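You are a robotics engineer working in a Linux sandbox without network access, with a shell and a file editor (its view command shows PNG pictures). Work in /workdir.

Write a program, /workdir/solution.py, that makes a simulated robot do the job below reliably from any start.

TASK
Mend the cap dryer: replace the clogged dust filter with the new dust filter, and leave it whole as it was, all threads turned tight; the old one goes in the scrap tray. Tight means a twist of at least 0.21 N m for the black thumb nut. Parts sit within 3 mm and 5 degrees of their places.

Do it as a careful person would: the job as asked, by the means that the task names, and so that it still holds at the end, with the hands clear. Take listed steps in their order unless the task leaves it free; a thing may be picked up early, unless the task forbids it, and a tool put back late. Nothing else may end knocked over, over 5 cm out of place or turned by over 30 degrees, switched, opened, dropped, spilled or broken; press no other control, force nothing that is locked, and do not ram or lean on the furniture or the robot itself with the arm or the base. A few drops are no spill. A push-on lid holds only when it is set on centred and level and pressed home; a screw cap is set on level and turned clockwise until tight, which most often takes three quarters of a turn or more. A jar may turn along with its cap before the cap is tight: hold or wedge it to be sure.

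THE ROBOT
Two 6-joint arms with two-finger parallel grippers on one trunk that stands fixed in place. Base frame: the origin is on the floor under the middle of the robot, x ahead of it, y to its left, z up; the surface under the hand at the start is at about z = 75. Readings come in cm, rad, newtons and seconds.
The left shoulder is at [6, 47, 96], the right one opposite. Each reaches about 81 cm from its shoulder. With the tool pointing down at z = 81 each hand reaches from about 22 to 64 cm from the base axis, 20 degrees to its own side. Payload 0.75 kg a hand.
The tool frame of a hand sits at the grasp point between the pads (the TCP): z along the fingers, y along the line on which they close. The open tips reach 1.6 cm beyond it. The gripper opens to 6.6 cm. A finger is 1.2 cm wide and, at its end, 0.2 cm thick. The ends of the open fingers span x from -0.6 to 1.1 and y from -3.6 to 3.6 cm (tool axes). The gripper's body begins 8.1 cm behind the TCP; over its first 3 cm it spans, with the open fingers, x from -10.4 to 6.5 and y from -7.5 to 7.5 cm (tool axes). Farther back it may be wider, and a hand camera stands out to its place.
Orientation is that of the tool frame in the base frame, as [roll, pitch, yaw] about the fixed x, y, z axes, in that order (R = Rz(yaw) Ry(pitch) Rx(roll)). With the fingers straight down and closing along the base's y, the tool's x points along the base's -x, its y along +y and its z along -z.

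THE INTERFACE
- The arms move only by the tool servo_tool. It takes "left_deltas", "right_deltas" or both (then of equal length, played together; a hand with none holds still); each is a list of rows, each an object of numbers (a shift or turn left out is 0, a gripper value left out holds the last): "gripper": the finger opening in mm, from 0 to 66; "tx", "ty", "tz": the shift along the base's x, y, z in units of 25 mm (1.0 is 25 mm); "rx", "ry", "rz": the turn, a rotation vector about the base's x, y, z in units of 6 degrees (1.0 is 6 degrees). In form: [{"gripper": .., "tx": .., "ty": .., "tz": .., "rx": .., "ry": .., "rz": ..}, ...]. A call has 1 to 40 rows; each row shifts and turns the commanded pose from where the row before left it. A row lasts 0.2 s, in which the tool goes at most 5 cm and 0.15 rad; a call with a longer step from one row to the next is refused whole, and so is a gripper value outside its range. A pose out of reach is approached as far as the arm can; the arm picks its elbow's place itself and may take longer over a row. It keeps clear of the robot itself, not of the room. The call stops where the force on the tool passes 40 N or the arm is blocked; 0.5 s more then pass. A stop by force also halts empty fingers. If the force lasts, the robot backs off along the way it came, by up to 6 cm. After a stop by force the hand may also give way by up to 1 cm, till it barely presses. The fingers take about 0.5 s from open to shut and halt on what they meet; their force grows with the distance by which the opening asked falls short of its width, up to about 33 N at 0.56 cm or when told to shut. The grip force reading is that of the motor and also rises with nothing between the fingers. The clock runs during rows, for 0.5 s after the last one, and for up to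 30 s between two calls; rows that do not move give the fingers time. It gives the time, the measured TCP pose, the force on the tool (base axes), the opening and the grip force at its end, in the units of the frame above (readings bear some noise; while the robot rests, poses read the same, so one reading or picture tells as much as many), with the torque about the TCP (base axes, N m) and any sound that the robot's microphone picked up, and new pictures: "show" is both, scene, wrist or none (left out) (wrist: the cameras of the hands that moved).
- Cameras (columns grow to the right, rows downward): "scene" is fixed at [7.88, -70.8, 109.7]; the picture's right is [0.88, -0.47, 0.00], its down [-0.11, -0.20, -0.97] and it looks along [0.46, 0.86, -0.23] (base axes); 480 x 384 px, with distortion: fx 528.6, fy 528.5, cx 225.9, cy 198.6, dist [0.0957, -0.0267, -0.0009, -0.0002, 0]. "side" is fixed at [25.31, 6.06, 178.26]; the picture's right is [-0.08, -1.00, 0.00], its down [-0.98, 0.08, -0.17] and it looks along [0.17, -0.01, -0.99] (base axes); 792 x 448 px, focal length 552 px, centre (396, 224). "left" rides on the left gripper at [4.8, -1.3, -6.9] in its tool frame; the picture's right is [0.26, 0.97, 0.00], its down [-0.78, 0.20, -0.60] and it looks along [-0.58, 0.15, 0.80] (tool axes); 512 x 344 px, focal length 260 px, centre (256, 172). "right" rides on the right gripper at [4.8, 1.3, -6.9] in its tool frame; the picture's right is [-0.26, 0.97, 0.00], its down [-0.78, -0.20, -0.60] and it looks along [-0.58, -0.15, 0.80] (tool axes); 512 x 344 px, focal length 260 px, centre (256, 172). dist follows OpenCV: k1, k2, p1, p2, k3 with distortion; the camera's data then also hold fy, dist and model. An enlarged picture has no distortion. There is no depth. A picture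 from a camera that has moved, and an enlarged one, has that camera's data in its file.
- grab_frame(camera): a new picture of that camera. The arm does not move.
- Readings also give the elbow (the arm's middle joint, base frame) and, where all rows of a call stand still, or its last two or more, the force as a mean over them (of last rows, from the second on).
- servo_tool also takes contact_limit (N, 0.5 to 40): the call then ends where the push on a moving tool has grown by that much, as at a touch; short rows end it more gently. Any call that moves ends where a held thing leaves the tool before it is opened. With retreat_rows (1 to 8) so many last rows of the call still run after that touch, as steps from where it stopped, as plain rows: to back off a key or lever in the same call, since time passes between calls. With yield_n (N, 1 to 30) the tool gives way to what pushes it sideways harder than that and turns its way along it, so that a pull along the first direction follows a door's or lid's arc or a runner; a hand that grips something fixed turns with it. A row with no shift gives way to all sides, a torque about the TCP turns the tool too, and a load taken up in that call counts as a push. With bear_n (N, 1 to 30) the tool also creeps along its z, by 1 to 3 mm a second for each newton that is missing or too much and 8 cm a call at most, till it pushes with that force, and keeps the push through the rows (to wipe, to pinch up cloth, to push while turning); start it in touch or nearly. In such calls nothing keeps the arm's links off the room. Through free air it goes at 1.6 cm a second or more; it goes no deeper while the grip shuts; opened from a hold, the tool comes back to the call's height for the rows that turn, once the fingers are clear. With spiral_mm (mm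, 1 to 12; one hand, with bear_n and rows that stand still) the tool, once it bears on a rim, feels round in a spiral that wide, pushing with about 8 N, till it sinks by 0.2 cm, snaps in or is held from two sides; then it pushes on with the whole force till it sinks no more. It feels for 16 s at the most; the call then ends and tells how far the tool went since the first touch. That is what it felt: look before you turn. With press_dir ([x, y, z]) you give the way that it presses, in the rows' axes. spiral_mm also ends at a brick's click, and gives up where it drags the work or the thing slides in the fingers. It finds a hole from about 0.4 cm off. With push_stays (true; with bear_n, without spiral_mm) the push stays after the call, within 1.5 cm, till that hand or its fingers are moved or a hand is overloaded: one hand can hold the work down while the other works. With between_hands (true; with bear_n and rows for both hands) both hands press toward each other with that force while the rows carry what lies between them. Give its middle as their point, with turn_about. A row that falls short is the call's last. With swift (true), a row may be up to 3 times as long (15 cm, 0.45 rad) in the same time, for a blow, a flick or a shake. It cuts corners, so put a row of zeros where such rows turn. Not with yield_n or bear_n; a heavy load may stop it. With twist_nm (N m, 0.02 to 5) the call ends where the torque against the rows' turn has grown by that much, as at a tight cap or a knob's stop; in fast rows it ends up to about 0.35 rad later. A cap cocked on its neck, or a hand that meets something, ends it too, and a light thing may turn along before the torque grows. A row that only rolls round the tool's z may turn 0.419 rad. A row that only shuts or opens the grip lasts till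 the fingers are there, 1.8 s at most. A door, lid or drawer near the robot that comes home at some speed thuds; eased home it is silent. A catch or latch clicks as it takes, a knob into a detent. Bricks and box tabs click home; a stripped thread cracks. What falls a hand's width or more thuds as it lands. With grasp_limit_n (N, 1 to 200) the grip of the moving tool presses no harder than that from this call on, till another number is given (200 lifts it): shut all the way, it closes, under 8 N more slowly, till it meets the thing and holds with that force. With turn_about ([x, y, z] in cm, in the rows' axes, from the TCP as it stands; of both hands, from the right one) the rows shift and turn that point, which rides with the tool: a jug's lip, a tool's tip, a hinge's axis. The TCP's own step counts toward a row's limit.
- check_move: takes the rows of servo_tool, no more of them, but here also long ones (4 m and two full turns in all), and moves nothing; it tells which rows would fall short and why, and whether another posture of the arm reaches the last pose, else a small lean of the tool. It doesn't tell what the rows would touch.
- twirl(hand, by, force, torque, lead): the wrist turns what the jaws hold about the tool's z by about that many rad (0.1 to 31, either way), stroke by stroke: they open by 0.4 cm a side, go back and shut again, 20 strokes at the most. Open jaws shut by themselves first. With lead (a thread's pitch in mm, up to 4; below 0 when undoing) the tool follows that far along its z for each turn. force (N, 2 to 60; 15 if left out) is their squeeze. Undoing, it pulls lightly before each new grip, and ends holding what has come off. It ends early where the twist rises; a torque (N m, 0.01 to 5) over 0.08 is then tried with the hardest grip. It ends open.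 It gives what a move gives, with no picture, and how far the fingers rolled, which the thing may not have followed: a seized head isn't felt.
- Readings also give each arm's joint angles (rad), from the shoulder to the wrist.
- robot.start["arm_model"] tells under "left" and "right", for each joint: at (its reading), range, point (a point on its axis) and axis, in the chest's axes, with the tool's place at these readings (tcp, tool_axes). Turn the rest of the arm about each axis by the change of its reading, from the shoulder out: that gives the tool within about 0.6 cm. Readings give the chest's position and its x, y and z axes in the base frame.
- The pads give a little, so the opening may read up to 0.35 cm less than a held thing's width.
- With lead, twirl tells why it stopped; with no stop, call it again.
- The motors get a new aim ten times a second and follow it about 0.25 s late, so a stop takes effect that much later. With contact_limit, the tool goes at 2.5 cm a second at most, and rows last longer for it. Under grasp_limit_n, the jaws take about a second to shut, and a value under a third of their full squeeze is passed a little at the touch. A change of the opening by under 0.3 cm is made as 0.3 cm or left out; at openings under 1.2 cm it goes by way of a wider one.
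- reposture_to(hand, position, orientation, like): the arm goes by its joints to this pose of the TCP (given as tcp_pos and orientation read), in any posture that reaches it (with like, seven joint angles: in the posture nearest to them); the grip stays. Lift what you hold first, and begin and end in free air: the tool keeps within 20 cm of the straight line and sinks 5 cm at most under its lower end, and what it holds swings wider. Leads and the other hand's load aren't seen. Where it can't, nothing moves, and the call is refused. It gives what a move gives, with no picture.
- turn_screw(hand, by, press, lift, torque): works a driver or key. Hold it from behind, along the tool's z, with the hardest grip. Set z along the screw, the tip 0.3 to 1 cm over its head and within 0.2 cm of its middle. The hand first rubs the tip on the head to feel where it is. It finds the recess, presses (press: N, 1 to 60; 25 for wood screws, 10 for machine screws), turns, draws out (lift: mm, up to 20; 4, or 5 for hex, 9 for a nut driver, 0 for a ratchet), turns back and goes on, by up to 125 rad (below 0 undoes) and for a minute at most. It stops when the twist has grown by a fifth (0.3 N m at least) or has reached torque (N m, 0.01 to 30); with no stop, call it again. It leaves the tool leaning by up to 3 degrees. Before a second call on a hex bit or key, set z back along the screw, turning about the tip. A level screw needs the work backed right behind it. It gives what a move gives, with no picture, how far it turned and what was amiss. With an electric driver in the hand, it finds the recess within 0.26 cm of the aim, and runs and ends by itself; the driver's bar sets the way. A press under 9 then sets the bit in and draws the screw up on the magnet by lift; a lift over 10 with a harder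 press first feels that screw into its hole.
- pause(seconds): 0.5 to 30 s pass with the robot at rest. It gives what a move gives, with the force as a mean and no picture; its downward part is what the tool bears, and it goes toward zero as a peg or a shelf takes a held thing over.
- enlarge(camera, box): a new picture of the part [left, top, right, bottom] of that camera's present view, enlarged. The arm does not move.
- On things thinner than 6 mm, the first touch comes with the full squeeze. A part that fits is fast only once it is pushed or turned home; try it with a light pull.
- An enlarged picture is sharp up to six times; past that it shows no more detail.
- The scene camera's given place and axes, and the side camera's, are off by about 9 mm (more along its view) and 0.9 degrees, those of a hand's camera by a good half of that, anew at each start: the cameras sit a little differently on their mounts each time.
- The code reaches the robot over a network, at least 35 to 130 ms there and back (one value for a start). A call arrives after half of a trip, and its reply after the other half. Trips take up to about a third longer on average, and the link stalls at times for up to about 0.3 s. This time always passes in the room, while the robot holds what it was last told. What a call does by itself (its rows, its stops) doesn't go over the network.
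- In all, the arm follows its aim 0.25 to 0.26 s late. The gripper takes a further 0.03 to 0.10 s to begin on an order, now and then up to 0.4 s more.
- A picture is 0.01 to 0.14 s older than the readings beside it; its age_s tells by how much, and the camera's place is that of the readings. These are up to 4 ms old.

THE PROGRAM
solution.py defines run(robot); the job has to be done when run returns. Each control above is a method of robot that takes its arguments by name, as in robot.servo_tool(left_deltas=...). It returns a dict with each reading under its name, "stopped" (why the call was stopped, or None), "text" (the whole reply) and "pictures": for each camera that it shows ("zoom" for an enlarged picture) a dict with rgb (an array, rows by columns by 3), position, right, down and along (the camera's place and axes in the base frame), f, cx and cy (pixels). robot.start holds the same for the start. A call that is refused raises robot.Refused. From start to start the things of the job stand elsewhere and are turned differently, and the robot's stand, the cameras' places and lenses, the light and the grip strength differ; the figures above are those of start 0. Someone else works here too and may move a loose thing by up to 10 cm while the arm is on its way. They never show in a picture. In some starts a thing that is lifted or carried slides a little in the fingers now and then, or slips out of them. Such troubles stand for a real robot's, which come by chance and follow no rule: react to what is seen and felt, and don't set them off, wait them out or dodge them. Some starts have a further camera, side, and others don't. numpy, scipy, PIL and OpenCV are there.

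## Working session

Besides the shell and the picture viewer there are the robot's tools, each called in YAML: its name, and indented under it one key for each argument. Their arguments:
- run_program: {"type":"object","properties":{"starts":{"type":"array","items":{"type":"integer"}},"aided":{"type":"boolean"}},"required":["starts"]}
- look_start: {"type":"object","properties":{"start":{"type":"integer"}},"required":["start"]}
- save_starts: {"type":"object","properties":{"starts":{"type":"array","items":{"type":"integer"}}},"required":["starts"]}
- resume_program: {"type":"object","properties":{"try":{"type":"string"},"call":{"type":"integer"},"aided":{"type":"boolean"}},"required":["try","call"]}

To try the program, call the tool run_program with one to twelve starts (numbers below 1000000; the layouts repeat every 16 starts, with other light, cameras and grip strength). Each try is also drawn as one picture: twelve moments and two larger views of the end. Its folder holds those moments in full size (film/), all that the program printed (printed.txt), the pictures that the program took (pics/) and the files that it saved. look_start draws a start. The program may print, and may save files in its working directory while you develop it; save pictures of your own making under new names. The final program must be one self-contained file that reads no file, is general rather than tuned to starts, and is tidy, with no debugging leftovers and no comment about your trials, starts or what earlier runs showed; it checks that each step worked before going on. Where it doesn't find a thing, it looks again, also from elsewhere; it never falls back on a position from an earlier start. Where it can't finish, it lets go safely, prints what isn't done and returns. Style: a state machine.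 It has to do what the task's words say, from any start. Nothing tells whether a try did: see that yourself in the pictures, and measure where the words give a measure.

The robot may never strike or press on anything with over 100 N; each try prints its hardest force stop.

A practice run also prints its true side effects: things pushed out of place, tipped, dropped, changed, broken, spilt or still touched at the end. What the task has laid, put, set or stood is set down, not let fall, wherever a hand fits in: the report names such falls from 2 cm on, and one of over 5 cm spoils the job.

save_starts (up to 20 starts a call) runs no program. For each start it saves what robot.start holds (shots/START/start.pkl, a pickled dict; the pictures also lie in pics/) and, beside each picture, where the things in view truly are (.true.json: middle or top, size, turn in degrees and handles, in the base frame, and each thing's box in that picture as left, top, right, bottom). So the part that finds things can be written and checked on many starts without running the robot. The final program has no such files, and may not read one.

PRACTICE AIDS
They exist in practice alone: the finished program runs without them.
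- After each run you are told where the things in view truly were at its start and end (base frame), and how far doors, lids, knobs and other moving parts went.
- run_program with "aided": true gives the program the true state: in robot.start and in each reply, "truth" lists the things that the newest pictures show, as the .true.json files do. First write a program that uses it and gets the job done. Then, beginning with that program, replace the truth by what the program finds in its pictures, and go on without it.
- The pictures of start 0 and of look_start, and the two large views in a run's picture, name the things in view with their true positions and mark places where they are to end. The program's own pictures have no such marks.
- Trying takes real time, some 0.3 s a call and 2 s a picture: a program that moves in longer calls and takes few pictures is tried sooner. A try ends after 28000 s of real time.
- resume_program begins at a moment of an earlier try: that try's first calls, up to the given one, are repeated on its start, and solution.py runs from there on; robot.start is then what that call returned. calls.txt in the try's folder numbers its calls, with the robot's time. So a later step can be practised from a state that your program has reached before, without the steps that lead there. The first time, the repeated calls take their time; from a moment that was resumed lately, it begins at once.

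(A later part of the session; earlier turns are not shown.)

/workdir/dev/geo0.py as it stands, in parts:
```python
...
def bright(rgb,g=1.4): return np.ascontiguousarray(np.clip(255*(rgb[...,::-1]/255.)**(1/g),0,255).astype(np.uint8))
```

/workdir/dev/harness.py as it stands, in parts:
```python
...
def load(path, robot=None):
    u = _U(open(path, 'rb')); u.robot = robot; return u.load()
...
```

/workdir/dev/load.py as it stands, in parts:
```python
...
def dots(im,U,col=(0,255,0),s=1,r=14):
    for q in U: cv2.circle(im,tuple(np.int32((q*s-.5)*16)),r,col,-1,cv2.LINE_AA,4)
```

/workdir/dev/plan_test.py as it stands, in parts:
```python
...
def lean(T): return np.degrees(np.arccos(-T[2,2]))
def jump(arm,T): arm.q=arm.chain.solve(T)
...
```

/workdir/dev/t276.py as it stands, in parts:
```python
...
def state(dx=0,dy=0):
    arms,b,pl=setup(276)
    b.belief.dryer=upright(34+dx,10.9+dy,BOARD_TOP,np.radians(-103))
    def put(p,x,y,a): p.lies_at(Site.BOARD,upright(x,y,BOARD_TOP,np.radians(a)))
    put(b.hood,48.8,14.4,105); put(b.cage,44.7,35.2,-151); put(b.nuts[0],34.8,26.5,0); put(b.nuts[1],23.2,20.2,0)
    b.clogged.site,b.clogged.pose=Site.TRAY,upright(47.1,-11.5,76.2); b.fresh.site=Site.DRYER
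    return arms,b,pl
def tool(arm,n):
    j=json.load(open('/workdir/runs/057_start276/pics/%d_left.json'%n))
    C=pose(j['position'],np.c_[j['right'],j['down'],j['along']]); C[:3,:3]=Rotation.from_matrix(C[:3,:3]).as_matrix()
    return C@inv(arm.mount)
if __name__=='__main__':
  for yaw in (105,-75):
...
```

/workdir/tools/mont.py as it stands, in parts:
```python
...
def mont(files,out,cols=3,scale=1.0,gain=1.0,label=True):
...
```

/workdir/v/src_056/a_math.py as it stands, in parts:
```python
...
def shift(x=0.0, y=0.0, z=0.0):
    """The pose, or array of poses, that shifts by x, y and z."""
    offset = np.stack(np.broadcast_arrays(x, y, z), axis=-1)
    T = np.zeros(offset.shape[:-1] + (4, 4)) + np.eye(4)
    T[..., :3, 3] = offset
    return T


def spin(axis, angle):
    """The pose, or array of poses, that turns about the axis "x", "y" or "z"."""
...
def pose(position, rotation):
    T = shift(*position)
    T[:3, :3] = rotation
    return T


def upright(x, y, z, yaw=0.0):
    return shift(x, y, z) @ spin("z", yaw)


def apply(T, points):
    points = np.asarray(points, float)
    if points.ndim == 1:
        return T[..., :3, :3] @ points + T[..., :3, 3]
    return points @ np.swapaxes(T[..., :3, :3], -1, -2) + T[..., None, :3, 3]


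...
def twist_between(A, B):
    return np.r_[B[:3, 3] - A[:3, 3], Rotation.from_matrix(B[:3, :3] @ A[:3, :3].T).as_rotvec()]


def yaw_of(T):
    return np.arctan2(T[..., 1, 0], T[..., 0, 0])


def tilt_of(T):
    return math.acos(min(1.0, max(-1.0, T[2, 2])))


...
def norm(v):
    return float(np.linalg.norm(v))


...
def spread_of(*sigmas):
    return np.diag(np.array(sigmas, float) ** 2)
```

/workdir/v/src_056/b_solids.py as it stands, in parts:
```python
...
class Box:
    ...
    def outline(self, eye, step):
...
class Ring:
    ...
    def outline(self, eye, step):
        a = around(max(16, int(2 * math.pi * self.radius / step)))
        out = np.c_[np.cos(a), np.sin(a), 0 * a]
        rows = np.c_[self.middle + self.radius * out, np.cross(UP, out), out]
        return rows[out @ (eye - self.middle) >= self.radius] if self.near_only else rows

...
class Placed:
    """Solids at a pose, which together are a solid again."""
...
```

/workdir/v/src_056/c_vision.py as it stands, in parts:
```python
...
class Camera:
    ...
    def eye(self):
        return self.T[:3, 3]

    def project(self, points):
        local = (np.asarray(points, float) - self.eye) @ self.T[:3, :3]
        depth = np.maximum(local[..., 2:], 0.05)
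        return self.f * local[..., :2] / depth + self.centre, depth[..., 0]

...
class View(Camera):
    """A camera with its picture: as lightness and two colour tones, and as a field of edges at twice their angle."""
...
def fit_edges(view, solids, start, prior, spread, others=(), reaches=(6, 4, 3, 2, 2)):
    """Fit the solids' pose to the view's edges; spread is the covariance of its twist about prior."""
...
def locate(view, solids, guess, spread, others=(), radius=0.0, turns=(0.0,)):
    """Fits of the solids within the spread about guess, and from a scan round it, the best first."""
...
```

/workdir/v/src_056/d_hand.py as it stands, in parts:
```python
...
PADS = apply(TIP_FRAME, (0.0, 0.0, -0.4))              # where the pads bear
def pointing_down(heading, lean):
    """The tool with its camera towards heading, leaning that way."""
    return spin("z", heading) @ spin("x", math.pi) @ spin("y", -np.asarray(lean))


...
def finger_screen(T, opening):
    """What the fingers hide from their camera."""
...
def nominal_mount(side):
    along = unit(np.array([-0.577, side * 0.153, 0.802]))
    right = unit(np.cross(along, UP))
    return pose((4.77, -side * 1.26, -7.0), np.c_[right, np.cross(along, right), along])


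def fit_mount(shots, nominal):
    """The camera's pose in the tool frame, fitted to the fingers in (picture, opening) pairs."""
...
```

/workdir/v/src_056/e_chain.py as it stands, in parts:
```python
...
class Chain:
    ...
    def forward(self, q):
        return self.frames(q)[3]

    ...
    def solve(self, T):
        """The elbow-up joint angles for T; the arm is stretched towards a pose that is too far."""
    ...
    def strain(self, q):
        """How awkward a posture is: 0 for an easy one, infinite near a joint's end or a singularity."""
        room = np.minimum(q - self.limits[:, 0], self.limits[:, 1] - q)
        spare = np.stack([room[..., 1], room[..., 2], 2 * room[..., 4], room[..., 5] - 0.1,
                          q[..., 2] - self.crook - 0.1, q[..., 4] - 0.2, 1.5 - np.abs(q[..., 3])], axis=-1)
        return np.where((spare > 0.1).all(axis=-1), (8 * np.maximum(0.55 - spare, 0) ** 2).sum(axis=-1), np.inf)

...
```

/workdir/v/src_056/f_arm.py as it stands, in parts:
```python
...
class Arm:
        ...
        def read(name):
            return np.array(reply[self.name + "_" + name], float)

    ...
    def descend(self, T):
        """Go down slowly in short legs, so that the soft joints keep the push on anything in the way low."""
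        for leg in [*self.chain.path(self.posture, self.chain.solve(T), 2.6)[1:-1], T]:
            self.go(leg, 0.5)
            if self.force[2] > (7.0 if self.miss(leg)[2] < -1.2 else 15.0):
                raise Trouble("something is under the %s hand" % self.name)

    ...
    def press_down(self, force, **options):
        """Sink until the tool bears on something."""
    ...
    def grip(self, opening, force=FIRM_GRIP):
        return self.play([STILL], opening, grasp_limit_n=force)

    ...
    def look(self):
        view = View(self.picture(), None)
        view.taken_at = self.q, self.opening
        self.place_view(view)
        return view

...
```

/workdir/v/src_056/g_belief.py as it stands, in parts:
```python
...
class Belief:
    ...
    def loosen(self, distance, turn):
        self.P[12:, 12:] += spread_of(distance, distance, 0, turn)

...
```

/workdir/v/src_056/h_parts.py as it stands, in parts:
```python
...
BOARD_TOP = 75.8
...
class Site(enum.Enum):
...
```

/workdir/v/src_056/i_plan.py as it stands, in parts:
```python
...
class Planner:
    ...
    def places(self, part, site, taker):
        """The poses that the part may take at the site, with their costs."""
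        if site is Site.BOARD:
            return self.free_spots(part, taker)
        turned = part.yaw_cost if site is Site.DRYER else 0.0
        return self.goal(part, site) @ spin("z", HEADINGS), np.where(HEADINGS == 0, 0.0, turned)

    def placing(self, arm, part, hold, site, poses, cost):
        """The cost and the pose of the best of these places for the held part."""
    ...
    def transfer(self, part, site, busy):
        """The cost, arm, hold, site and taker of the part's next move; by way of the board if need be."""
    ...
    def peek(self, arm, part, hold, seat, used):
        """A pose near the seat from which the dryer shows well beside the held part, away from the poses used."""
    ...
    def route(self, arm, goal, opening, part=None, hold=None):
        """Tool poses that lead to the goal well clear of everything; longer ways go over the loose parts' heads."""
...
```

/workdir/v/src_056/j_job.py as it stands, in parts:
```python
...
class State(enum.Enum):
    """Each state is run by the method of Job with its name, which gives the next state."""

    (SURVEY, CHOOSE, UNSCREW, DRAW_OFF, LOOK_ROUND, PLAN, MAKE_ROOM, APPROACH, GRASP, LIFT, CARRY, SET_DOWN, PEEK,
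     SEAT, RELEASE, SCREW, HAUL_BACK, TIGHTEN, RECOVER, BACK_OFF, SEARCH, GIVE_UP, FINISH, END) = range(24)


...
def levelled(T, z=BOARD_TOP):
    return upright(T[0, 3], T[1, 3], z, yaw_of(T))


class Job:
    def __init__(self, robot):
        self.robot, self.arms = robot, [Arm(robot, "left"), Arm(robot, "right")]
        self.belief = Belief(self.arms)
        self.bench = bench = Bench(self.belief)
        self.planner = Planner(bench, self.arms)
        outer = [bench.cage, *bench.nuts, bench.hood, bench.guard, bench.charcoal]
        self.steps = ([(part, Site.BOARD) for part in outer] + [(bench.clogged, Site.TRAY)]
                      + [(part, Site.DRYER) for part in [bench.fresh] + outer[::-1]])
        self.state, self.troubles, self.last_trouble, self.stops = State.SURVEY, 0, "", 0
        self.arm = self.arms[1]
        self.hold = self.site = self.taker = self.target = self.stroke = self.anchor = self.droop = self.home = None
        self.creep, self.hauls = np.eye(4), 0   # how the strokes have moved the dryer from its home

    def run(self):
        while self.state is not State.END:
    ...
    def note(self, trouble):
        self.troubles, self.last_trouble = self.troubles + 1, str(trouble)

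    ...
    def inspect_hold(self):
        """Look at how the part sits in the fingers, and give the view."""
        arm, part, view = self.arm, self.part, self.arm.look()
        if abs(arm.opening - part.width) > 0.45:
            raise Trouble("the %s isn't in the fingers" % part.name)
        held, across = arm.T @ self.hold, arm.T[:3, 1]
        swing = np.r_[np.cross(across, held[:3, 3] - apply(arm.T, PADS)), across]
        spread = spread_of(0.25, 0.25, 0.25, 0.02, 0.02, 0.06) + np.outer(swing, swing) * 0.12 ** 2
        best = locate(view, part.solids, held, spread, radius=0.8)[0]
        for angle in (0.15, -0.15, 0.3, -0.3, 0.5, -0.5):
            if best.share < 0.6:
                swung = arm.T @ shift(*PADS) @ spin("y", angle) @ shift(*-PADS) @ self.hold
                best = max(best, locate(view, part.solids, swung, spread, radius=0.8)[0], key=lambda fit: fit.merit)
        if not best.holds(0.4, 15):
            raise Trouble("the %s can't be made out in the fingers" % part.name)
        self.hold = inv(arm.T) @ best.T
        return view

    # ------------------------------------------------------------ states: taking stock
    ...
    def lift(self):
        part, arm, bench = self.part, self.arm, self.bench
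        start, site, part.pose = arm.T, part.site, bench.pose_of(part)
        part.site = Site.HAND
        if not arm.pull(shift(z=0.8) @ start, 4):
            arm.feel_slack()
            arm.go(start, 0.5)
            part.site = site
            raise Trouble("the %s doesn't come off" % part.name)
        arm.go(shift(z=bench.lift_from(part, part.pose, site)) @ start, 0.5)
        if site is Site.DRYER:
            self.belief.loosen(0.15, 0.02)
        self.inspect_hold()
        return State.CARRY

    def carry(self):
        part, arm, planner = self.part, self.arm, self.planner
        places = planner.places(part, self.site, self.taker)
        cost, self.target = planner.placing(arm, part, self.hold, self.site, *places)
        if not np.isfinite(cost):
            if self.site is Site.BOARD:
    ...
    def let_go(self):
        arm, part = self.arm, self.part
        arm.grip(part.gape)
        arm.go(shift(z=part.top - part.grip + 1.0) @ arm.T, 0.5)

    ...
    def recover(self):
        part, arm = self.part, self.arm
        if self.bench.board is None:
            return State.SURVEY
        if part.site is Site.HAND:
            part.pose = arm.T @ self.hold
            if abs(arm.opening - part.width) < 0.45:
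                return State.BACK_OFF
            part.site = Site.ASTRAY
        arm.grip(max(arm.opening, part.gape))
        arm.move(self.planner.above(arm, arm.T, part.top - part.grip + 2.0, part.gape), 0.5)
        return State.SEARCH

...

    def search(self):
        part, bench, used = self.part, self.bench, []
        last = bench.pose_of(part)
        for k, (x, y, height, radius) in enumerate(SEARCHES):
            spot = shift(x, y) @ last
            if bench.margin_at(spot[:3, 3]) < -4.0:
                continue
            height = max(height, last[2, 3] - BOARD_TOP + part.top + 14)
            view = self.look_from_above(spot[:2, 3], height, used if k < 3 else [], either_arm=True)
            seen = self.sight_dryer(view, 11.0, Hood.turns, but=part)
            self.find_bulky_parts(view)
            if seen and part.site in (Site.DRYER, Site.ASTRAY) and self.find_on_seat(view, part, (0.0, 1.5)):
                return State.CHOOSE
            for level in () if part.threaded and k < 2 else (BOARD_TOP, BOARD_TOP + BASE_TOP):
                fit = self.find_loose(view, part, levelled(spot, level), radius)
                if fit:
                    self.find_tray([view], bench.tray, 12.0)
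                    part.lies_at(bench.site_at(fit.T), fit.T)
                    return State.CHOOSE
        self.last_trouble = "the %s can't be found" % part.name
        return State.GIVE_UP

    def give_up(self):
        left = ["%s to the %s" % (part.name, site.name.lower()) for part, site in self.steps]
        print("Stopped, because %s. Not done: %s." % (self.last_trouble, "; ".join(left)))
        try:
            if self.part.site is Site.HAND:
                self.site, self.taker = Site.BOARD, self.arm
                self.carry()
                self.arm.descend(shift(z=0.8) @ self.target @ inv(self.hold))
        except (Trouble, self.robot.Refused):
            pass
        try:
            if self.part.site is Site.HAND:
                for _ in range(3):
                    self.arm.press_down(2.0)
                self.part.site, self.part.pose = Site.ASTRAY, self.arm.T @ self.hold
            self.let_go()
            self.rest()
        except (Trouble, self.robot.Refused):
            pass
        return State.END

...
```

```bash
cd /workdir; cat > dev/t276b.py <<'E'
exec(open('/workdir/dev/t276.py').read().split("if __name__")[0])
for yaw in (104,-76):
    arms,b,pl=state(); arm=arms[0]; b.hood.pose=upright(48.5,8.1,BOARD_TOP,np.radians(yaw))
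    jump(arm,tool(arm,639)); jump(arms[1],shift(28,-42,110)@pointing_down(np.pi,0))
    c,a,hold,site,taker=pl.transfer(b.hood,Site.DRYER,arm)
    G=b.hood.pose@inv(hold)
    print('yaw',yaw,'plan',c,a.name,site,'lean',lean(G),'heading',np.degrees(yaw_of(G)),'q',a.chain.solve(G), G[:3,3], tool(arm,652)[:3,3])
    hold=inv(tool(arm,652))@upright(48.5,8.1,tool(arm,652)[2,3]-G[2,3]+BOARD_TOP,np.radians(yaw))
    b.hood.site=Site.HAND
    for n in (659,662,668,674,680):
        jump(arm,tool(arm,n))
        c,P=pl.placing(arm,b.hood,hold,Site.DRYER,*pl.places(b.hood,Site.DRYER,arm))
        pk=pl.peek(arm,b.hood,hold,P,[]); over=shift(z=b.hood.clear-5.5)@P@inv(hold)
        print(n,'q',arm.q,'cost',c,'goal q',arm.chain.solve(pk),'peek',(pk-over)[:3,3],'strain',arm.chain.strain(arm.chain.solve(pk)))
        try:
            w=pl.route(arm,pk,b.hood.width,b.hood,hold); print('   way',[(W[:3,3],arm.chain.solve(W),round(norm(twist_between(arm.chain.forward(arm.chain.solve(W)),W)[:3]),2)) for W in w])
        except Trouble as e: print('  ',e)
E
python3 dev/t276b.py; python3 - <<'E'
import json,glob
for f in sorted(glob.glob('/workdir/runs/057_start276/pics/*left.json'))[-24:-8]:
    j=json.load(open(f)); print(f[-14:], j['position'], j['right'])
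E
sed -n 560,585p runs/057_start276/calls.txt
```

```text
/564_left.json [24.24, -8.3, 86.27] [-0.9978, 0.0646, 0.0141]
/570_left.json [24.18, -8.29, 88.68] [-0.9976, 0.0672, 0.0146]
/577_left.json [37.25, 11.06, 99.32] [-0.0171, -0.9995, 0.0277]
/581_left.json [36.99, 10.88, 98.63] [-0.022, -0.9992, 0.0335]
/599_left.json [36.74, 11.14, 96.77] [-0.022, -0.9998, 0.0069]
/603_left.json [49.79, 11.74, 109.69] [0.1831, -0.9794, 0.0854]
/607_left.json [46.41, 27.05, 88.88] [0.7422, 0.6702, 0.0033]
/610_left.json [46.36, 27.16, 86.6] [0.7489, 0.6626, 0.0099]
/614_left.json [46.39, 27.18, 84.87] [0.7428, 0.6693, 0.0168]
/620_left.json [46.23, 27.23, 87.02] [0.7495, 0.6619, 0.0077]
/625_left.json [28.54, 10.64, 97.53] [0.0126, 0.9999, -0.0045]
/631_left.json [28.31, 10.87, 96.52] [0.0195, 0.9998, -0.0108]
/639_left.json [28.31, 10.86, 97.17] [0.0153, 0.9998, 0.0138]
/644_left.json [51.61, 8.86, 102.37] [0.2312, -0.9729, -0.0078]
/647_left.json [51.43, 9.05, 99.65] [0.2235, -0.9742, 0.0287]
/652_left.json [51.26, 9.03, 96.53] [0.2189, -0.9752, 0.0308]
560 1045.3 s servo_tool
561 1046.0 s servo_tool
562 1046.1 s grab_frame
563 1047.4 s servo_tool
564 1048.4 s servo_tool
565 1049.4 s servo_tool
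566 1051.0 s servo_tool
567 1051.8 s servo_tool
568 1051.9 s grab_frame
569 1054.7 s servo_tool
570 1058.7 s servo_tool
571 1060.5 s servo_tool
572 1061.3 s servo_tool
573 1061.4 s grab_frame
574 1062.8 s servo_tool
575 1063.6 s servo_tool
576 1064.4 s servo_tool
577 1065.4 s servo_tool
578 1066.2 s servo_tool
579 1066.3 s grab_frame
580 1069.0 s servo_tool
581 1071.2 s servo_tool
582 1073.3 s servo_tool
583 1074.3 s servo_tool
584 1075.5 s servo_tool
585 1076.5 s servo_toolTraceback (most recent call last):
  File "/workdir/dev/t276b.py", line 1, in <module>
    exec(open('/workdir/dev/t276.py').read().split("if __name__")[0])
    ~~~~^^^^^^^^^^^^^^^^^^^^^^^^^^^^^^^^^^^^^^^^^^^^^^^^^^^^^^^^^^^^^
  File "<string>", line 1
    exec(open('/workdir/dev/plan_test.py').read().split("
                                                        ^
SyntaxError: unterminated string literal (detected at line 1)
```

```bash
cd /workdir; sed -i '1s/.*/exec(open("\/workdir\/dev\/t276.py").read().split("\\nif __name__")[0])/' dev/t276b.py; python3 dev/t276b.py
```

```text
yaw 104 plan 2.1419890237193897 left Site.DRYER lean 10.00000000000005 heading -0.9999999999999879 q [ 0.79  0.78  0.98 -0.13  1.26 -2.34] [48.07  8.11 88.04] [48.01  8.06 88.67]
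659 q [ 0.81  0.75  0.94 -0.17  1.33 -2.34] cost 1.0032846206762314 goal q [0.81 0.63 0.77 0.09 1.93 0.33] peek [3.5 0.  1. ] strain 0.04145067791760599
   way [(array([ 47.81,   8.04, 106.04]), array([ 0.81,  0.58,  0.77, -0.18,  1.46, -2.36]), 0.0), (array([ 37.95,  10.72, 106.04]), array([0.81, 0.55, 0.78, 0.09, 1.89, 0.33]), 0.0), (array([ 37.95,  10.72, 102.04]), array([0.81, 0.63, 0.77, 0.09, 1.93, 0.33]), 0.0)]
662 q [ 0.81  0.75  0.9  -0.16  1.37 -2.35] cost 1.0032846206762314 goal q [0.81 0.63 0.77 0.09 1.93 0.33] peek [3.5 0.  1. ] strain 0.04145067791760599
   way [(array([ 47.85,   7.9 , 106.04]), array([ 0.81,  0.58,  0.76, -0.17,  1.46, -2.37]), 0.0), (array([ 37.95,  10.72, 106.04]), array([0.81, 0.55, 0.78, 0.09, 1.89, 0.33]), 0.0), (array([ 37.95,  10.72, 102.04]), array([0.81, 0.63, 0.77, 0.09, 1.93, 0.33]), 0.0)]
668 q [ 0.81  0.74  0.78 -0.16  1.48 -2.37] cost 1.0032846206762314 goal q [0.81 0.63 0.77 0.09 1.93 0.33] peek [3.5 0.  1. ] strain 0.04145067791760599
   way [(array([ 47.9 ,   7.83, 106.04]), array([ 0.81,  0.58,  0.77, -0.17,  1.46, -2.37]), 0.0), (array([ 37.95,  10.72, 106.04]), array([0.81, 0.55, 0.78, 0.09, 1.89, 0.33]), 0.0), (array([ 37.95,  10.72, 102.04]), array([0.81, 0.63, 0.77, 0.09, 1.93, 0.33]), 0.0)]
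674 q [ 0.81  0.77  0.64 -0.16  1.59 -2.39] cost 1.0032846206762314 goal q [0.81 0.63 0.77 0.09 1.93 0.33] peek [3.5 0.  1. ] strain 0.04145067791760599
   way [(array([ 48.01,   7.71, 106.04]), array([ 0.81,  0.59,  0.74, -0.17,  1.47, -2.36]), 0.0), (array([ 37.95,  10.72, 106.04]), array([0.81, 0.55, 0.78, 0.09, 1.89, 0.33]), 0.0), (array([ 37.95,  10.72, 102.04]), array([0.81, 0.63, 0.77, 0.09, 1.93, 0.33]), 0.0)]
680 q [ 0.81  0.86  0.39 -0.16  1.76 -2.41] cost 1.0032846206762314 goal q [0.81 0.63 0.77 0.09 1.93 0.33] peek [3.5 0.  1. ] strain 0.04145067791760599
   way [(array([ 48.02,   7.58, 106.05]), array([ 0.81,  0.57,  0.79, -0.17,  1.42, -2.35]), 0.0), (array([ 37.95,  10.72, 106.04]), array([0.81, 0.55, 0.78, 0.09, 1.89, 0.33]), 0.0), (array([ 37.95,  10.72, 102.04]), array([0.81, 0.63, 0.77, 0.09, 1.93, 0.33]), 0.0)]
yaw -76 plan 2.4286018464671333 left Site.DRYER lean 10.00000000000005 heading 13.999999999999996 q [ 0.8   0.81  0.91 -0.16  1.33 -2.07] [48.08  8.   88.04] [48.01  8.06 88.67]
659 q [ 0.81  0.75  0.94 -0.17  1.33 -2.34] cost 1.5132247359163553 goal q [ 1.04  0.14  1.54 -0.13  1.29 -2.58] peek [-3.5  0.   1. ] strain 0.2578890714819598
   way [(array([ 47.81,   8.04, 104.04]), array([ 0.81,  0.62,  0.74, -0.17,  1.5 , -2.37]), 0.0), (array([ 30.05,  11.08, 104.04]), array([ 1.04,  0.13,  1.48, -0.13,  1.36, -2.59]), 0.0), (array([ 30.05,  11.08, 102.04]), array([ 1.04,  0.14,  1.54, -0.13,  1.29, -2.58]), 0.0)]
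662 q [ 0.81  0.75  0.9  -0.16  1.37 -2.35] cost 1.5132247359163553 goal q [ 1.04  0.14  1.54 -0.13  1.29 -2.58] peek [-3.5  0.   1. ] strain 0.2578890714819598
   way [(array([ 47.85,   7.9 , 104.04]), array([ 0.81,  0.63,  0.74, -0.17,  1.5 , -2.37]), 0.0), (array([ 30.05,  11.08, 104.04]), array([ 1.04,  0.13,  1.48, -0.13,  1.36, -2.59]), 0.0), (array([ 30.05,  11.08, 102.04]), array([ 1.04,  0.14,  1.54, -0.13,  1.29, -2.58]), 0.0)]
668 q [ 0.81  0.74  0.78 -0.16  1.48 -2.37] cost 1.5132247359163553 goal q [ 1.04  0.14  1.54 -0.13  1.29 -2.58] peek [-3.5  0.   1. ] strain 0.2578890714819598
   way [(array([ 47.9 ,   7.83, 104.04]), array([ 0.81,  0.63,  0.74, -0.17,  1.49, -2.37]), 0.0), (array([ 30.05,  11.08, 104.04]), array([ 1.04,  0.13,  1.48, -0.13,  1.36, -2.59]), 0.0), (array([ 30.05,  11.08, 102.04]), array([ 1.04,  0.14,  1.54, -0.13,  1.29, -2.58]), 0.0)]
674 q [ 0.81  0.77  0.64 -0.16  1.59 -2.39] cost 1.5132247359163553 goal q [ 1.04  0.14  1.54 -0.13  1.29 -2.58] peek [-3.5  0.   1. ] strain 0.2578890714819598
   way [(array([ 48.01,   7.71, 104.04]), array([ 0.81,  0.6 ,  0.79, -0.17,  1.44, -2.36]), 0.0), (array([ 30.05,  11.08, 104.04]), array([ 1.04,  0.13,  1.48, -0.13,  1.36, -2.59]), 0.0), (array([ 30.05,  11.08, 102.04]), array([ 1.04,  0.14,  1.54, -0.13,  1.29, -2.58]), 0.0)]
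680 q [ 0.81  0.86  0.39 -0.16  1.76 -2.41] cost 1.5132247359163553 goal q [ 1.04  0.14  1.54 -0.13  1.29 -2.58] peek [-3.5  0.   1. ] strain 0.2578890714819598
   way [(array([ 48.02,   7.58, 104.05]), array([ 0.81,  0.61,  0.77, -0.17,  1.46, -2.36]), 0.0), (array([ 30.05,  11.08, 104.04]), array([ 1.04,  0.13,  1.48, -0.13,  1.36, -2.59]), 0.0), (array([ 30.05,  11.08, 102.04]), array([ 1.04,  0.14,  1.54, -0.13,  1.29, -2.58]), 0.0)]
```

```bash
cd /workdir; cat src/c_vision.py; head -30 runs/057_start276/calls.txt | tr '\n' ';'; ls runs/057_start276/pics | grep png | head -16 | tr '\n' ' '
```

```text
# ---------------------------------------------------------------- pictures, and fitting solids to their edges


class Camera:
    """A camera at the pose T (right, down, along), with the solids that screen its view."""

    def __init__(self, picture, T, screens=()):
        self.f, self.centre = float(picture["f"]), np.array([picture["cx"], picture["cy"]], float)
        self.size = np.array(picture["rgb"].shape[1::-1], float)
        self.T, self.screens = T, list(screens)

    @property
    def eye(self):
        return self.T[:3, 3]

    def project(self, points):
        local = (np.asarray(points, float) - self.eye) @ self.T[:3, :3]
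        depth = np.maximum(local[..., 2:], 0.05)
        return self.f * local[..., :2] / depth + self.centre, depth[..., 0]

    def rays(self, pixels):
        pixels = np.asarray(pixels, float)
        local = np.concatenate([(pixels - self.centre) / self.f, np.ones(pixels.shape[:-1] + (1,))], axis=-1)
        return local @ self.T[:3, :3].T

    def on_level(self, pixels, z):
        rays = self.rays(pixels)
        return self.eye + rays * ((z - self.eye[2]) / np.minimum(rays[..., 2:], -1e-3))

    def inside(self, pixels):
        return ((pixels > 3) & (pixels < self.size - 3)).all(axis=-1)

    def shows(self, points, others=()):
        pixels, depth = self.project(points)
        return self.inside(pixels) & (depth > 2) & ~hidden(list(others) + self.screens, self.eye, points, 0.1)

    def silhouette(self, thing, spacing=5.0):
        """Samples of the edges that the thing turns to the camera, about so many pixels apart."""
        rows = thing.outline(self.eye, spacing * max(norm(self.eye - thing.T[:3, 3]), 8.0) / self.f)
        return rows[~thing.hides(self.eye, rows[:, :3], -0.04)]

    def outline(self, thing, others=()):
        rows = self.silhouette(thing)
        return rows[self.shows(rows[:, :3], others)]

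    def normals(self, rows):
        """Pixels of edge samples, and the edges' outward normals in the picture."""
        pixels = self.project(rows[:, :3])[0]
        along = unit(self.project(rows[:, :3] + 0.01 * rows[:, 3:6])[0] - pixels)
        across = np.c_[-along[:, 1], along[:, 0]]
        outward = self.project(rows[:, :3] + 0.01 * rows[:, 6:9])[0] - pixels
        return pixels, across * np.where((outward * across).sum(axis=1) < 0, -1, 1)[:, None]

    def slopes(self, points, normals, pivot):
        """How the points' pixels move along their normals as the points shift and turn about the pivot."""
        pixels, depth = self.project(points)
        local = np.c_[self.f * normals, -((pixels - self.centre) * normals).sum(axis=1)] / depth[:, None]
        g = local @ self.T[:3, :3].T
        return np.c_[g, np.cross(points - pivot, g)]

    def expected_spread(self, thing, spread, others=()):
        """The covariance of the thing's twist that a picture from here would leave."""
        rows = self.outline(thing, others)
        J = self.slopes(rows[:, :3], self.normals(rows)[1], thing.T[:3, 3])
        return inv(inv(spread) + 0.1 * J.T @ J)


class View(Camera):
    """A camera with its picture: as lightness and two colour tones, and as a field of edges at twice their angle."""

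    def __init__(self, picture, T, screens=()):
        super().__init__(picture, T, screens)
        self.rgb, self.taken_at = picture["rgb"], None
        r, g, b = cv2.split(np.sqrt(self.rgb.astype(np.float32) + 4))
        light = (r + g + b) / 3
        self.tones = cv2.merge([cv2.GaussianBlur(light, (0, 0), 0.7),
                                cv2.GaussianBlur(10 * (r - b) / light, (0, 0), 1.2),
                                cv2.GaussianBlur(6 * (r + b - 2 * g) / light, (0, 0), 1.2)])
        smooth = cv2.GaussianBlur(self.tones, (0, 0), 1.0)
        gx, gy = cv2.Sobel(smooth, -1, 1, 0) / 4, cv2.Sobel(smooth, -1, 0, 1) / 4
        xx, xy, yy = (gx * gx).sum(-1), (gx * gy).sum(-1), (gy * gy).sum(-1)
        self.field = np.dstack([xx - yy, 2 * xy]) / (xx + yy + 0.3 ** 2)[..., None]

    def sample(self, pixels, image=None):
        return cv2.remap(self.tones if image is None else image, (pixels - 0.5).astype(np.float32), None,
                         cv2.INTER_LINEAR, borderMode=cv2.BORDER_REPLICATE)

    def nearest_edges(self, pixels, normals, reach, brighter_outside=False):
        """For each sample the offset of the likeliest edge within reach, and that edge's clarity (0 to 1)."""
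        offsets = np.arange(-math.ceil(reach) - 1.5, math.ceil(reach) + 1.6, 0.5)
        line = pixels[:, None] + offsets[None, :, None] * normals[:, None]
        along = np.c_[-normals[:, 1], normals[:, 0]][:, None]
        left, middle, right = (self.sample(line + k * along) for k in (-1.5, 0, 1.5))
        tones = (left + middle + right) / 3
        offsets, change = offsets[3:-3], tones[:, 4:] - tones[:, :-4]
        strength = np.maximum(change[..., 0], 0) if brighter_outside else np.linalg.norm(change, axis=-1)
        before, here, after = strength[:, :-2], strength[:, 1:-1], strength[:, 2:]
        slant = 0.6 * np.linalg.norm(right - left, axis=-1)[:, 3:-3]
        clarity = np.maximum(here ** 2 - slant ** 2, 0) / (here ** 2 + slant ** 2 + 0.45 ** 2)
        merit = np.where((here >= before) & (here > after), clarity, 0) * np.exp(-(offsets / reach) ** 2)
        k, best = np.arange(len(pixels)), merit.argmax(axis=1)
        a, b, c = before[k, best], here[k, best], after[k, best]
        found = offsets[best] + 0.25 * np.clip((a - c) / np.minimum(a - 2 * b + c, -1e-6), -2, 2)
        return found, np.where((merit[k, best] > 0) & (b > 0.2), clarity[k, best], 0.0)

    def agreement(self, points, normals):
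        """How well each set of points lies on edges that have these normals."""
        pixels, (nx, ny) = self.project(points)[0], normals.T
        edges = self.sample(pixels, self.field)
        along = np.maximum(edges[..., 0] * (nx * nx - ny * ny) + edges[..., 1] * 2 * nx * ny, 0)
        return ((along - 0.2) * self.inside(pixels)).sum(axis=-1)


class Fit:
    """A fitted pose, with the share and number of edge samples that agree, and what they tell of its twist."""

    def __init__(self, T, share=0.0, count=0, information=np.zeros((6, 6))):
        self.T, self.share, self.count, self.information = T, share, count, information

    @property
    def merit(self):
        return self.count * (self.share - 0.25)

    def holds(self, share=0.45, count=20):
        return self.share >= share and self.count >= count


def fit_step(measures, reach, offset, weight, T):
    """One robust least-squares step from T, given (slopes, misses, clarity) for each view."""
    J, miss, clarity = (np.concatenate(column) for column in zip(*measures))
    step = STILL
    for scale in (0.6, 0.4, 0.3, 0.25):
        w = clarity / (1 + ((miss - J @ step) / (scale * reach + 0.1)) ** 2) ** 2
        information = J.T @ (J * w[:, None])
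        step = np.linalg.solve(information + weight, J.T @ (w * miss) + weight @ offset)
    agree = (np.abs(miss - J @ step) < 1.0) & (clarity > 0.2)
    return Fit(nudged(T, step), float(agree.mean()), int(agree.sum()), information)


def fit_edges(view, solids, start, prior, spread, others=(), reaches=(6, 4, 3, 2, 2)):
    """Fit the solids' pose to the view's edges; spread is the covariance of its twist about prior."""
    fit = Fit(start)
    for reach in reaches:
        rows = view.outline(Placed(solids, fit.T), others)
        if not len(rows):
            return Fit(fit.T)
        pixels, normals = view.normals(rows)
        measure = (view.slopes(rows[:, :3], normals, fit.T[:3, 3]), *view.nearest_edges(pixels, normals, reach))
        fit = fit_step([measure], reach, twist_between(fit.T, prior), inv(spread), fit.T)
    return fit


def sketch(view, solids, T, others):
    """Unhidden edge samples of the solids, in the picture or not, and their normals."""
    rows = view.silhouette(Placed(solids, T), 7.0)
    rows = rows[~hidden(list(others) + view.screens, view.eye, rows[:, :3], 0.0)]
    return rows[:, :3], view.normals(rows)[1]


def scan(view, solids, guess, radius, turns=(0.0,), others=(), keep=4):
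    """The poses, up to radius beside guess and turned by any of turns, whose outlines lie best on edges."""
    step = 2.5 * norm(view.eye - guess[:3, 3]) / view.f
    axis = step * np.arange(-int(radius / step), int(radius / step) + 1)
    moves = grid(axis, axis, [0.0])
    tiles = np.round(moves / 8) * 8
    score = np.zeros((len(turns), len(moves)))
    for tile in np.unique(tiles, axis=0):
        members = (tiles == tile).all(axis=1)
        for k, turn in enumerate(turns):
            points, normals = sketch(view, solids, shift(*tile) @ guess @ spin("z", turn), others)
            if len(points):
                score[k, members] = view.agreement(points + (moves[members] - tile)[:, None], normals)
    best = score.max(axis=0)
    plane = best.reshape(len(axis), -1)
    peaks = np.flatnonzero(plane >= cv2.dilate(plane, np.ones((5, 5), np.uint8)))
    return [shift(*moves[k]) @ guess @ spin("z", turns[score[:, k].argmax()])
            for k in peaks[np.argsort(-best[peaks])[:keep]]]


def likely_poses(view, solids, guess, spread, others=(), keep=3):
    """Of many poses drawn from the spread about guess, those whose outlines lie best on edges."""
    points, normals = sketch(view, solids, guess, others)
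    if not len(points):
        return []
    draws = np.random.default_rng(0).standard_normal((4000, 6)) @ np.linalg.cholesky(spread).T

    def scores(twists):
        moved = points + twists[:, None, :3] + np.cross(twists[:, None, 3:], points - guess[:3, 3])
        return view.agreement(moved, normals)

    twists = 1.3 * draws
    for scale in (0.4, 0.15):
        twists = (twists[np.argsort(-scores(twists))[:8], None] + scale * draws[:1600].reshape(8, -1, 6)).reshape(-1, 6)
    merit = scores(twists).reshape(8, -1)
    best = twists.reshape(8, -1, 6)[np.arange(8), merit.argmax(axis=1)]
    return [nudged(guess, twist) for twist in best[np.argsort(-merit.max(axis=1))[:keep]]]


def locate(view, solids, guess, spread, others=(), radius=0.0, turns=(0.0,)):
    """Fits of the solids within the spread about guess, and from a scan round it, the best first."""
    fits = [fit_edges(view, solids, start, guess, spread, others)
            for start in [guess] + likely_poses(view, solids, guess, spread, others)]
    if radius:
        fits += [fit_edges(view, solids, start, start, spread, others)
                 for start in scan(view, solids, guess, radius, turns, others)]
    return sorted(fits, key=lambda fit: -fit.merit)


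def find_patch(views, has_colour, half, guess, radius, turns, others=()):
    """The level rectangle of that half size, near guess, that best covers what has the colour.

    Gives its pose, and how well what is seen of it has the colour (-1 to 1).
    """
    step, reach = 0.4, radius + norm(half) + 3
    axis = np.arange(-round(reach / step), round(reach / step) + 1) * step
    points = apply(guess, grid(axis, axis, [0.0]))
    votes, seen = np.zeros((2, len(points)))
    for view in views:
        shown = view.shows(points, others)
        pixels = view.project(points[shown])[0].astype(int)
        votes[shown] += np.where(has_colour(*view.tones[pixels[:, 1], pixels[:, 0], 1:].T), 1.0, -1.0)
        seen += shown
    chart = np.c_[votes / np.maximum(seen, 1), seen > 0].reshape(len(axis), len(axis), 2)
    inner, outer = (tuple(2 * round(h / step) + 1 for h in half[::-1] + rim) for rim in (0.0, 2.0))
    away, best = np.hypot(axis[:, None], axis), (-np.inf,)
    for turn in turns:
        back = cv2.getRotationMatrix2D((len(axis) // 2,) * 2, -math.degrees(turn), 1.0)
        turned = cv2.warpAffine(chart, back, chart.shape[:2])
        within, wider = (cv2.boxFilter(turned, -1, size, normalize=False) for size in (inner, outer))
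        spilt = (wider - within).sum(axis=-1) / 2
        score = np.where(away < radius, within[..., 0] - spilt - 3 * away, -np.inf)
        i, j = np.unravel_index(score.argmax(), score.shape)
        if score[i, j] > best[0]:
            cover = within[i, j, 0] / max(within[i, j, 1], 0.2 * np.prod(inner))
            best = (score[i, j], guess @ spin("z", turn) @ shift(axis[i], axis[j]), cover)
    return best[1:]
1 0.8 s servo_tool;2 2.0 s servo_tool;3 5.0 s servo_tool;4 7.4 s servo_tool;5 8.4 s servo_tool;6 9.2 s servo_tool;7 9.3 s grab_frame;8 10.3 s servo_tool;9 11.1 s servo_tool;10 11.2 s grab_frame;11 12.2 s servo_tool;12 12.3 s grab_frame;13 26.5 s servo_tool;14 27.3 s servo_tool;15 27.4 s grab_frame;16 32.9 s servo_tool;17 39.8 s servo_tool;18 40.7 s servo_tool;19 41.5 s servo_tool;20 41.6 s grab_frame;21 43.5 s servo_tool;22 44.3 s servo_tool;23 44.4 s grab_frame;24 45.4 s servo_tool;25 45.5 s grab_frame;26 51.0 s servo_tool;27 51.8 s servo_tool;28 51.9 s grab_frame;29 61.5 s servo_tool;30 65.8 s servo_tool;000_left.png 000_right.png 000_scene.png 000_side.png 008_left.png 011_left.png 013_left.png 017_left.png 024_right.png 027_right.png 030_right.png 034_right.png 040_left.png 043_left.png 049_left.png 058_left.png 
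```

```bash
cd /workdir; cat > dev/t276c.py <<'E'
exec(open("/workdir/dev/t276.py").read().split("\nif __name__")[0])
def pic(n,side='left',run='057_start276'):
    j=json.load(open('/workdir/runs/%s/pics/%03d_%s.json'%(run,n,side))); j['rgb']=cv2.imread('/workdir/runs/%s/pics/%03d_%s.png'%(run,n,side))[...,::-1].copy(); return j
arms,b,pl=state(); arm=arms[0]; nominal=arm.mount
best=max((fit_mount([(pic(p),3.0),(pic(q),6.6)],nominal_mount(1)) for p,q in ((8,11),(11,13))),key=lambda f:f.share)
print('mount',best.share,twist_between(nominal,best.T))
def rtool(n):
    arm.mount=nominal; T=tool(arm,n); arm.mount=best.T; return T
def view_of(n,opening):
    T=rtool(n); return View(pic(n),T@best.T,[finger_screen(T,opening)]),T
def draw_fit(view,sol,T,text):
    im=cv2.resize(bright(view.rgb,1.5),None,fx=1.3,fy=1.3,interpolation=cv2.INTER_CUBIC)
    dots(im,view.project(view.outline(Placed(sol,T))[::2,:3])[0],s=1.3); cv2.putText(im,text,(5,435),0,.6,(0,255,255),2); return im
hood=b.hood; ims=[]
if __name__=='__main__':
  H=upright(48.5,8.1,BOARD_TOP,np.radians(104))
  for n in (644,647,652):
    v,T=view_of(n,hood.gape)
    fits=locate(v,hood.solids,H,spread_of(0.5, 0.5, 0.35, 0.03, 0.03, 0.1),(),3.5,hood.turns); f=fits[0]; H=upright(*f.T[:2,3],BOARD_TOP,yaw_of(f.T))
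    print(n,[(round(x.share,2),x.count) for x in fits],f.T[:3,3],np.degrees(tilt_of(f.T)),np.degrees(yaw_of(f.T))); ims.append(draw_fit(v,hood.solids,f.T,'%d %.2f/%d'%(n,f.share,f.count)))
  hold=inv(T)@f.T; print('hold',hold)
  for n in (659,662,668):
    v,T=view_of(n,hood.width); held,across=T@hold,T[:3,1]
    swing = np.r_[np.cross(across, held[:3, 3] - apply(T, PADS)), across]
    spread = spread_of(0.25, 0.25, 0.25, 0.02, 0.02, 0.06) + np.outer(swing, swing) * 0.12 ** 2
    fits=locate(v,hood.solids,held,spread,radius=0.8); f=fits[0]
    print(n,[(round(x.share,2),x.count) for x in fits],twist_between(held,f.T)); ims.append(draw_fit(v,hood.solids,f.T,'%d %.2f/%d'%(n,f.share,f.count)))
  mont(ims,'/tmp/f276.png',3,0.8)
E
python3 dev/t276c.py
```

```text
mount 0.9855769230769231 [ 0.08 -0.07 -0.12  0.    0.    0.  ]
644 [(0.95, 181), (0.95, 181), (0.95, 181), (0.95, 181), (0.95, 181), (0.33, 56), (0.23, 29), (0.21, 41)] [49.11  8.47 75.97] 2.2395310336285954 103.61631981392783
647 [(0.91, 180), (0.91, 180), (0.91, 180), (0.91, 180), (0.83, 164), (0.29, 49), (0.24, 49), (0.2, 33)] [49.01  8.39 75.96] 2.26358719049474 103.36937165477164
652 [(0.93, 188), (0.93, 188), (0.93, 188), (0.63, 126), (0.61, 123), (0.27, 43), (0.26, 55), (0.18, 25)] [48.9   8.29 75.95] 2.2650267084740965 103.10346689583014
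hold [[-0.25 -0.95  0.18 -1.78]
 [-0.97  0.26 -0.    0.03]
 [-0.05 -0.17 -0.98 12.63]
 [ 0.    0.    0.    1.  ]]
659 [(0.6, 117), (0.59, 116), (0.54, 107), (0.52, 102), (0.32, 64), (0.27, 55)] [-0.17 -0.19 -1.01 -0.03  0.01 -0.03]
662 [(0.68, 131), (0.55, 107), (0.55, 107), (0.42, 79), (0.31, 62), (0.27, 56)] [-0.    0.08 -1.32  0.01 -0.01 -0.  ]
668 [(0.49, 97), (0.38, 75), (0.36, 72), (0.29, 57), (0.28, 57), (0.27, 54)] [-0.15 -0.22 -1.   -0.03  0.01 -0.03]
```

View /tmp/f276.png

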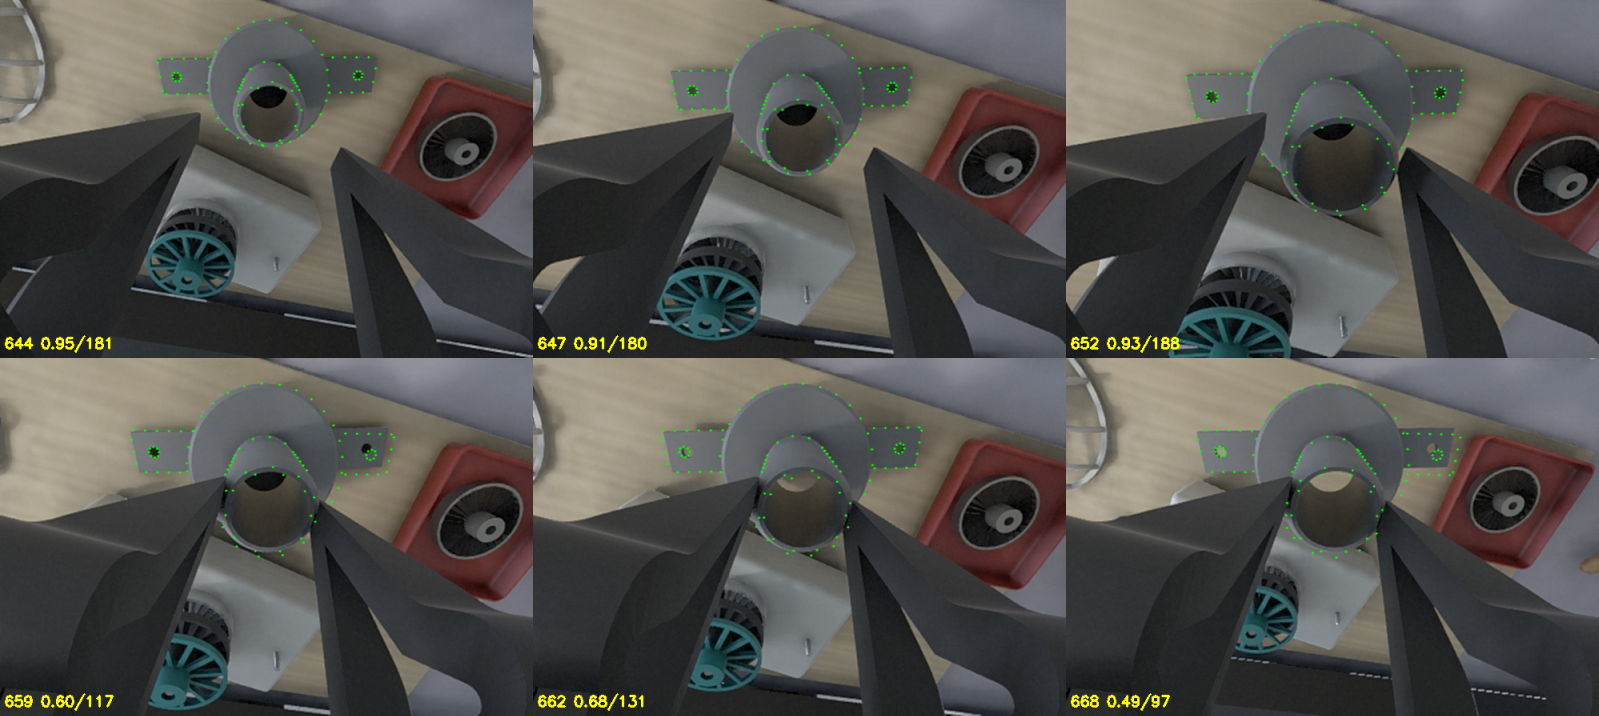

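```bash
cd /workdir; python3 - <<'E'
p='src/j_job.py'; s=open(p).read()
def rep(a,b):
    global s
    assert s.count(a)==1,(s.count(a),a); s=s.replace(a,b)
rep("TIGHTEN, RECOVER, BACK_OFF, SEARCH, GIVE_UP, FINISH, END) = range(24)","TIGHTEN, RECOVER, BACK_OFF, PUT_ASIDE, SEARCH, GIVE_UP, FINISH, END) = range(25)")
rep("""        self.creep, self.hauls = np.eye(4), 0   # how the strokes have moved the dryer from its home
""","""        self.creep, self.hauls = np.eye(4), 0   # how the strokes have moved the dryer from its home
        self.misses = 0   # looks in a row that haven't shown the held part
""")
rep('''        """Look at how the part sits in the fingers, and give the view."""
        arm, part, view = self.arm, self.part, self.arm.look()
''','''        """Look at how the part sits in the fingers, where it may have slid or swung, and give the view."""
        arm, part, view = self.arm, self.part, self.arm.look()
        self.misses += 1
''')
rep('''        best = locate(view, part.solids, held, spread, radius=0.8)[0]
        for angle in (0.15, -0.15, 0.3, -0.3, 0.5, -0.5):
            if best.share < 0.6:
                swung = arm.T @ shift(*PADS) @ spin("y", angle) @ shift(*-PADS) @ self.hold
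                best = max(best, locate(view, part.solids, swung, spread, radius=0.8)[0], key=lambda fit: fit.merit)
''','''        slid = [(shift(z=-drop) @ held, 0.75) for drop in np.arange(0.7, part.top - part.grip, 0.7)]
        swung = [(arm.T @ shift(*PADS) @ spin("y", angle) @ shift(*-PADS) @ self.hold, 0.6)
                 for angle in (0.15, -0.15, 0.3, -0.3, 0.5, -0.5)]
        best = locate(view, part.solids, held, spread, radius=0.8)[0]
        for guess, enough in slid + swung:
            if best.share < enough:
                best = max(best, locate(view, part.solids, guess, spread, radius=0.8)[0], key=lambda fit: fit.merit)
''')
rep('''        self.hold = inv(arm.T) @ best.T
        return view
''','''        self.hold, self.misses = inv(arm.T) @ best.T, 0
        return view
''')
rep('''            self.belief.loosen(0.15, 0.02)
        self.inspect_hold()
        return State.CARRY
''','''            self.belief.loosen(0.15, 0.02)
        self.inspect_hold()
        if site is Site.BOARD and apply(inv(self.hold), PADS)[2] > part.grip + 0.9:   # put it back, to grip it anew
            self.note("the %s has slid in the fingers" % part.name)
            self.site, self.target = site, levelled(part.pose)
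            bench.bad_spots.append(self.target)
            return State.SET_DOWN
        return State.CARRY
''')
rep('''            if abs(arm.opening - part.width) < 0.45:
                return State.BACK_OFF
            part.site = Site.ASTRAY
        arm.grip(max(arm.opening, part.gape))
''','''            if arm.opening > part.width - 0.7:
                return State.PUT_ASIDE if self.misses > 2 else State.BACK_OFF
            part.site = Site.ASTRAY
        self.misses = 0
        arm.grip(max(arm.opening, part.gape))
''')
rep('''    def search(self):
''','''    def lower_over_board(self):
        self.site, self.taker = Site.BOARD, self.arm
        self.carry()
        self.arm.descend(shift(z=0.8) @ self.target @ inv(self.hold))

    def sink_to_rest(self):
        for _ in range(3):
            self.arm.press_down(2.0)
        self.part.site, self.part.pose = Site.ASTRAY, self.arm.T @ self.hold

    def put_aside(self):
        """Set a part that doesn't show in the fingers on the board by feel, to be found and gripped anew."""
        self.lower_over_board()
        self.sink_to_rest()
        self.let_go()
        return State.RECOVER

    def search(self):
''')
rep('''                self.site, self.taker = Site.BOARD, self.arm
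                self.carry()
                self.arm.descend(shift(z=0.8) @ self.target @ inv(self.hold))
''','''                self.lower_over_board()
''')
rep('''                for _ in range(3):
                    self.arm.press_down(2.0)
                self.part.site, self.part.pose = Site.ASTRAY, self.arm.T @ self.hold
''','''                self.sink_to_rest()
''')
open(p,'w').write(s)
E
awk 'length>120{print FILENAME": "FNR}' src/*.py; grep -n "PUT_ASIDE, " -B2 -A1 src/j_job.py
cat > dev/t276d.py <<'E'
exec(open("/workdir/dev/t276c.py").read().split("\nif __name__")[0])
H=upright(48.9,8.29,75.95,np.radians(103.1)); v,T=view_of(652,hood.gape)
H=locate(v,hood.solids,H,spread_of(0.5, 0.5, 0.35, 0.03, 0.03, 0.1),(),1.0,hood.turns)[0].T
job=Job.__new__(Job); job.steps=[(hood,Site.DRYER)]; job.misses=0
for extra in (0.0,0.3,0.6):
  for n in (659,662,668,680):
    job.hold=inv(shift(z=-extra)@T)@H; v,T1=view_of(n,hood.width)
    job.arm=types.SimpleNamespace(T=T1,opening=hood.width,look=lambda:v)
    g0=apply(inv(job.hold),PADS)[2]; t=time.time()
    try:
        job.inspect_hold(); f=fit_edges(v,hood.solids,T1@job.hold,T1@job.hold,spread_of(.05,.05,.05,.005,.005,.005)); print(extra,n,'pads %.2f -> %.2f share %.2f %.1fs'%(g0,apply(inv(job.hold),PADS)[2],f.share,time.time()-t))
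    except Trouble as e: print(extra,n,e)
E
python3 dev/t276d.py
grep -h -A12 "LIFT air hood\|LIFT dome cage" runs/05[25]_start*/log.txt | grep inspect_hold | awk '{print $3}' | cut -d/ -f1 | sort -n | uniq -c | tr '\n' ' '
```

```text
14-
15-    (SURVEY, CHOOSE, UNSCREW, DRAW_OFF, LOOK_ROUND, PLAN, MAKE_ROOM, APPROACH, GRASP, LIFT, CARRY, SET_DOWN, PEEK,
16:     SEAT, RELEASE, SCREW, HAUL_BACK, TIGHTEN, RECOVER, BACK_OFF, PUT_ASIDE, SEARCH, GIVE_UP, FINISH, END) = range(25)
17-
mount 0.9855769230769231 [ 0.08 -0.07 -0.12  0.    0.    0.  ]
0.0 659 pads 11.70 -> 13.26 share 0.93 0.5s
0.0 662 pads 11.70 -> 13.28 share 0.93 0.5s
0.0 668 pads 11.70 -> 13.29 share 0.93 0.5s
0.0 680 pads 11.70 -> 13.28 share 0.90 0.5s
0.3 659 pads 11.40 -> 13.26 share 0.93 0.5s
0.3 662 pads 11.40 -> 13.27 share 0.93 0.4s
0.3 668 pads 11.40 -> 13.29 share 0.93 0.5s
0.3 680 pads 11.40 -> 13.28 share 0.91 0.6s
0.6 659 pads 11.10 -> 13.27 share 0.93 1.0s
0.6 662 pads 11.10 -> 13.26 share 0.94 0.7s
0.6 668 pads 11.10 -> 13.28 share 0.93 0.9s
0.6 680 pads 11.10 -> 13.28 share 0.90 1.0s
      1 0.27       1 0.61       1 0.66       1 0.67       1 0.68       2 0.69       1 0.70       5 0.72       4 0.73       3 0.74       3 0.75       6 0.76       6 0.77       6 0.78      10 0.79       8 0.80      10 0.81      12 0.82      15 0.83       9 0.84       8 0.85      14 0.86      10 0.87       4 0.88      11 0.89       7 0.90       5 0.91       1 0.93       3 0.94       1 0.95 
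```

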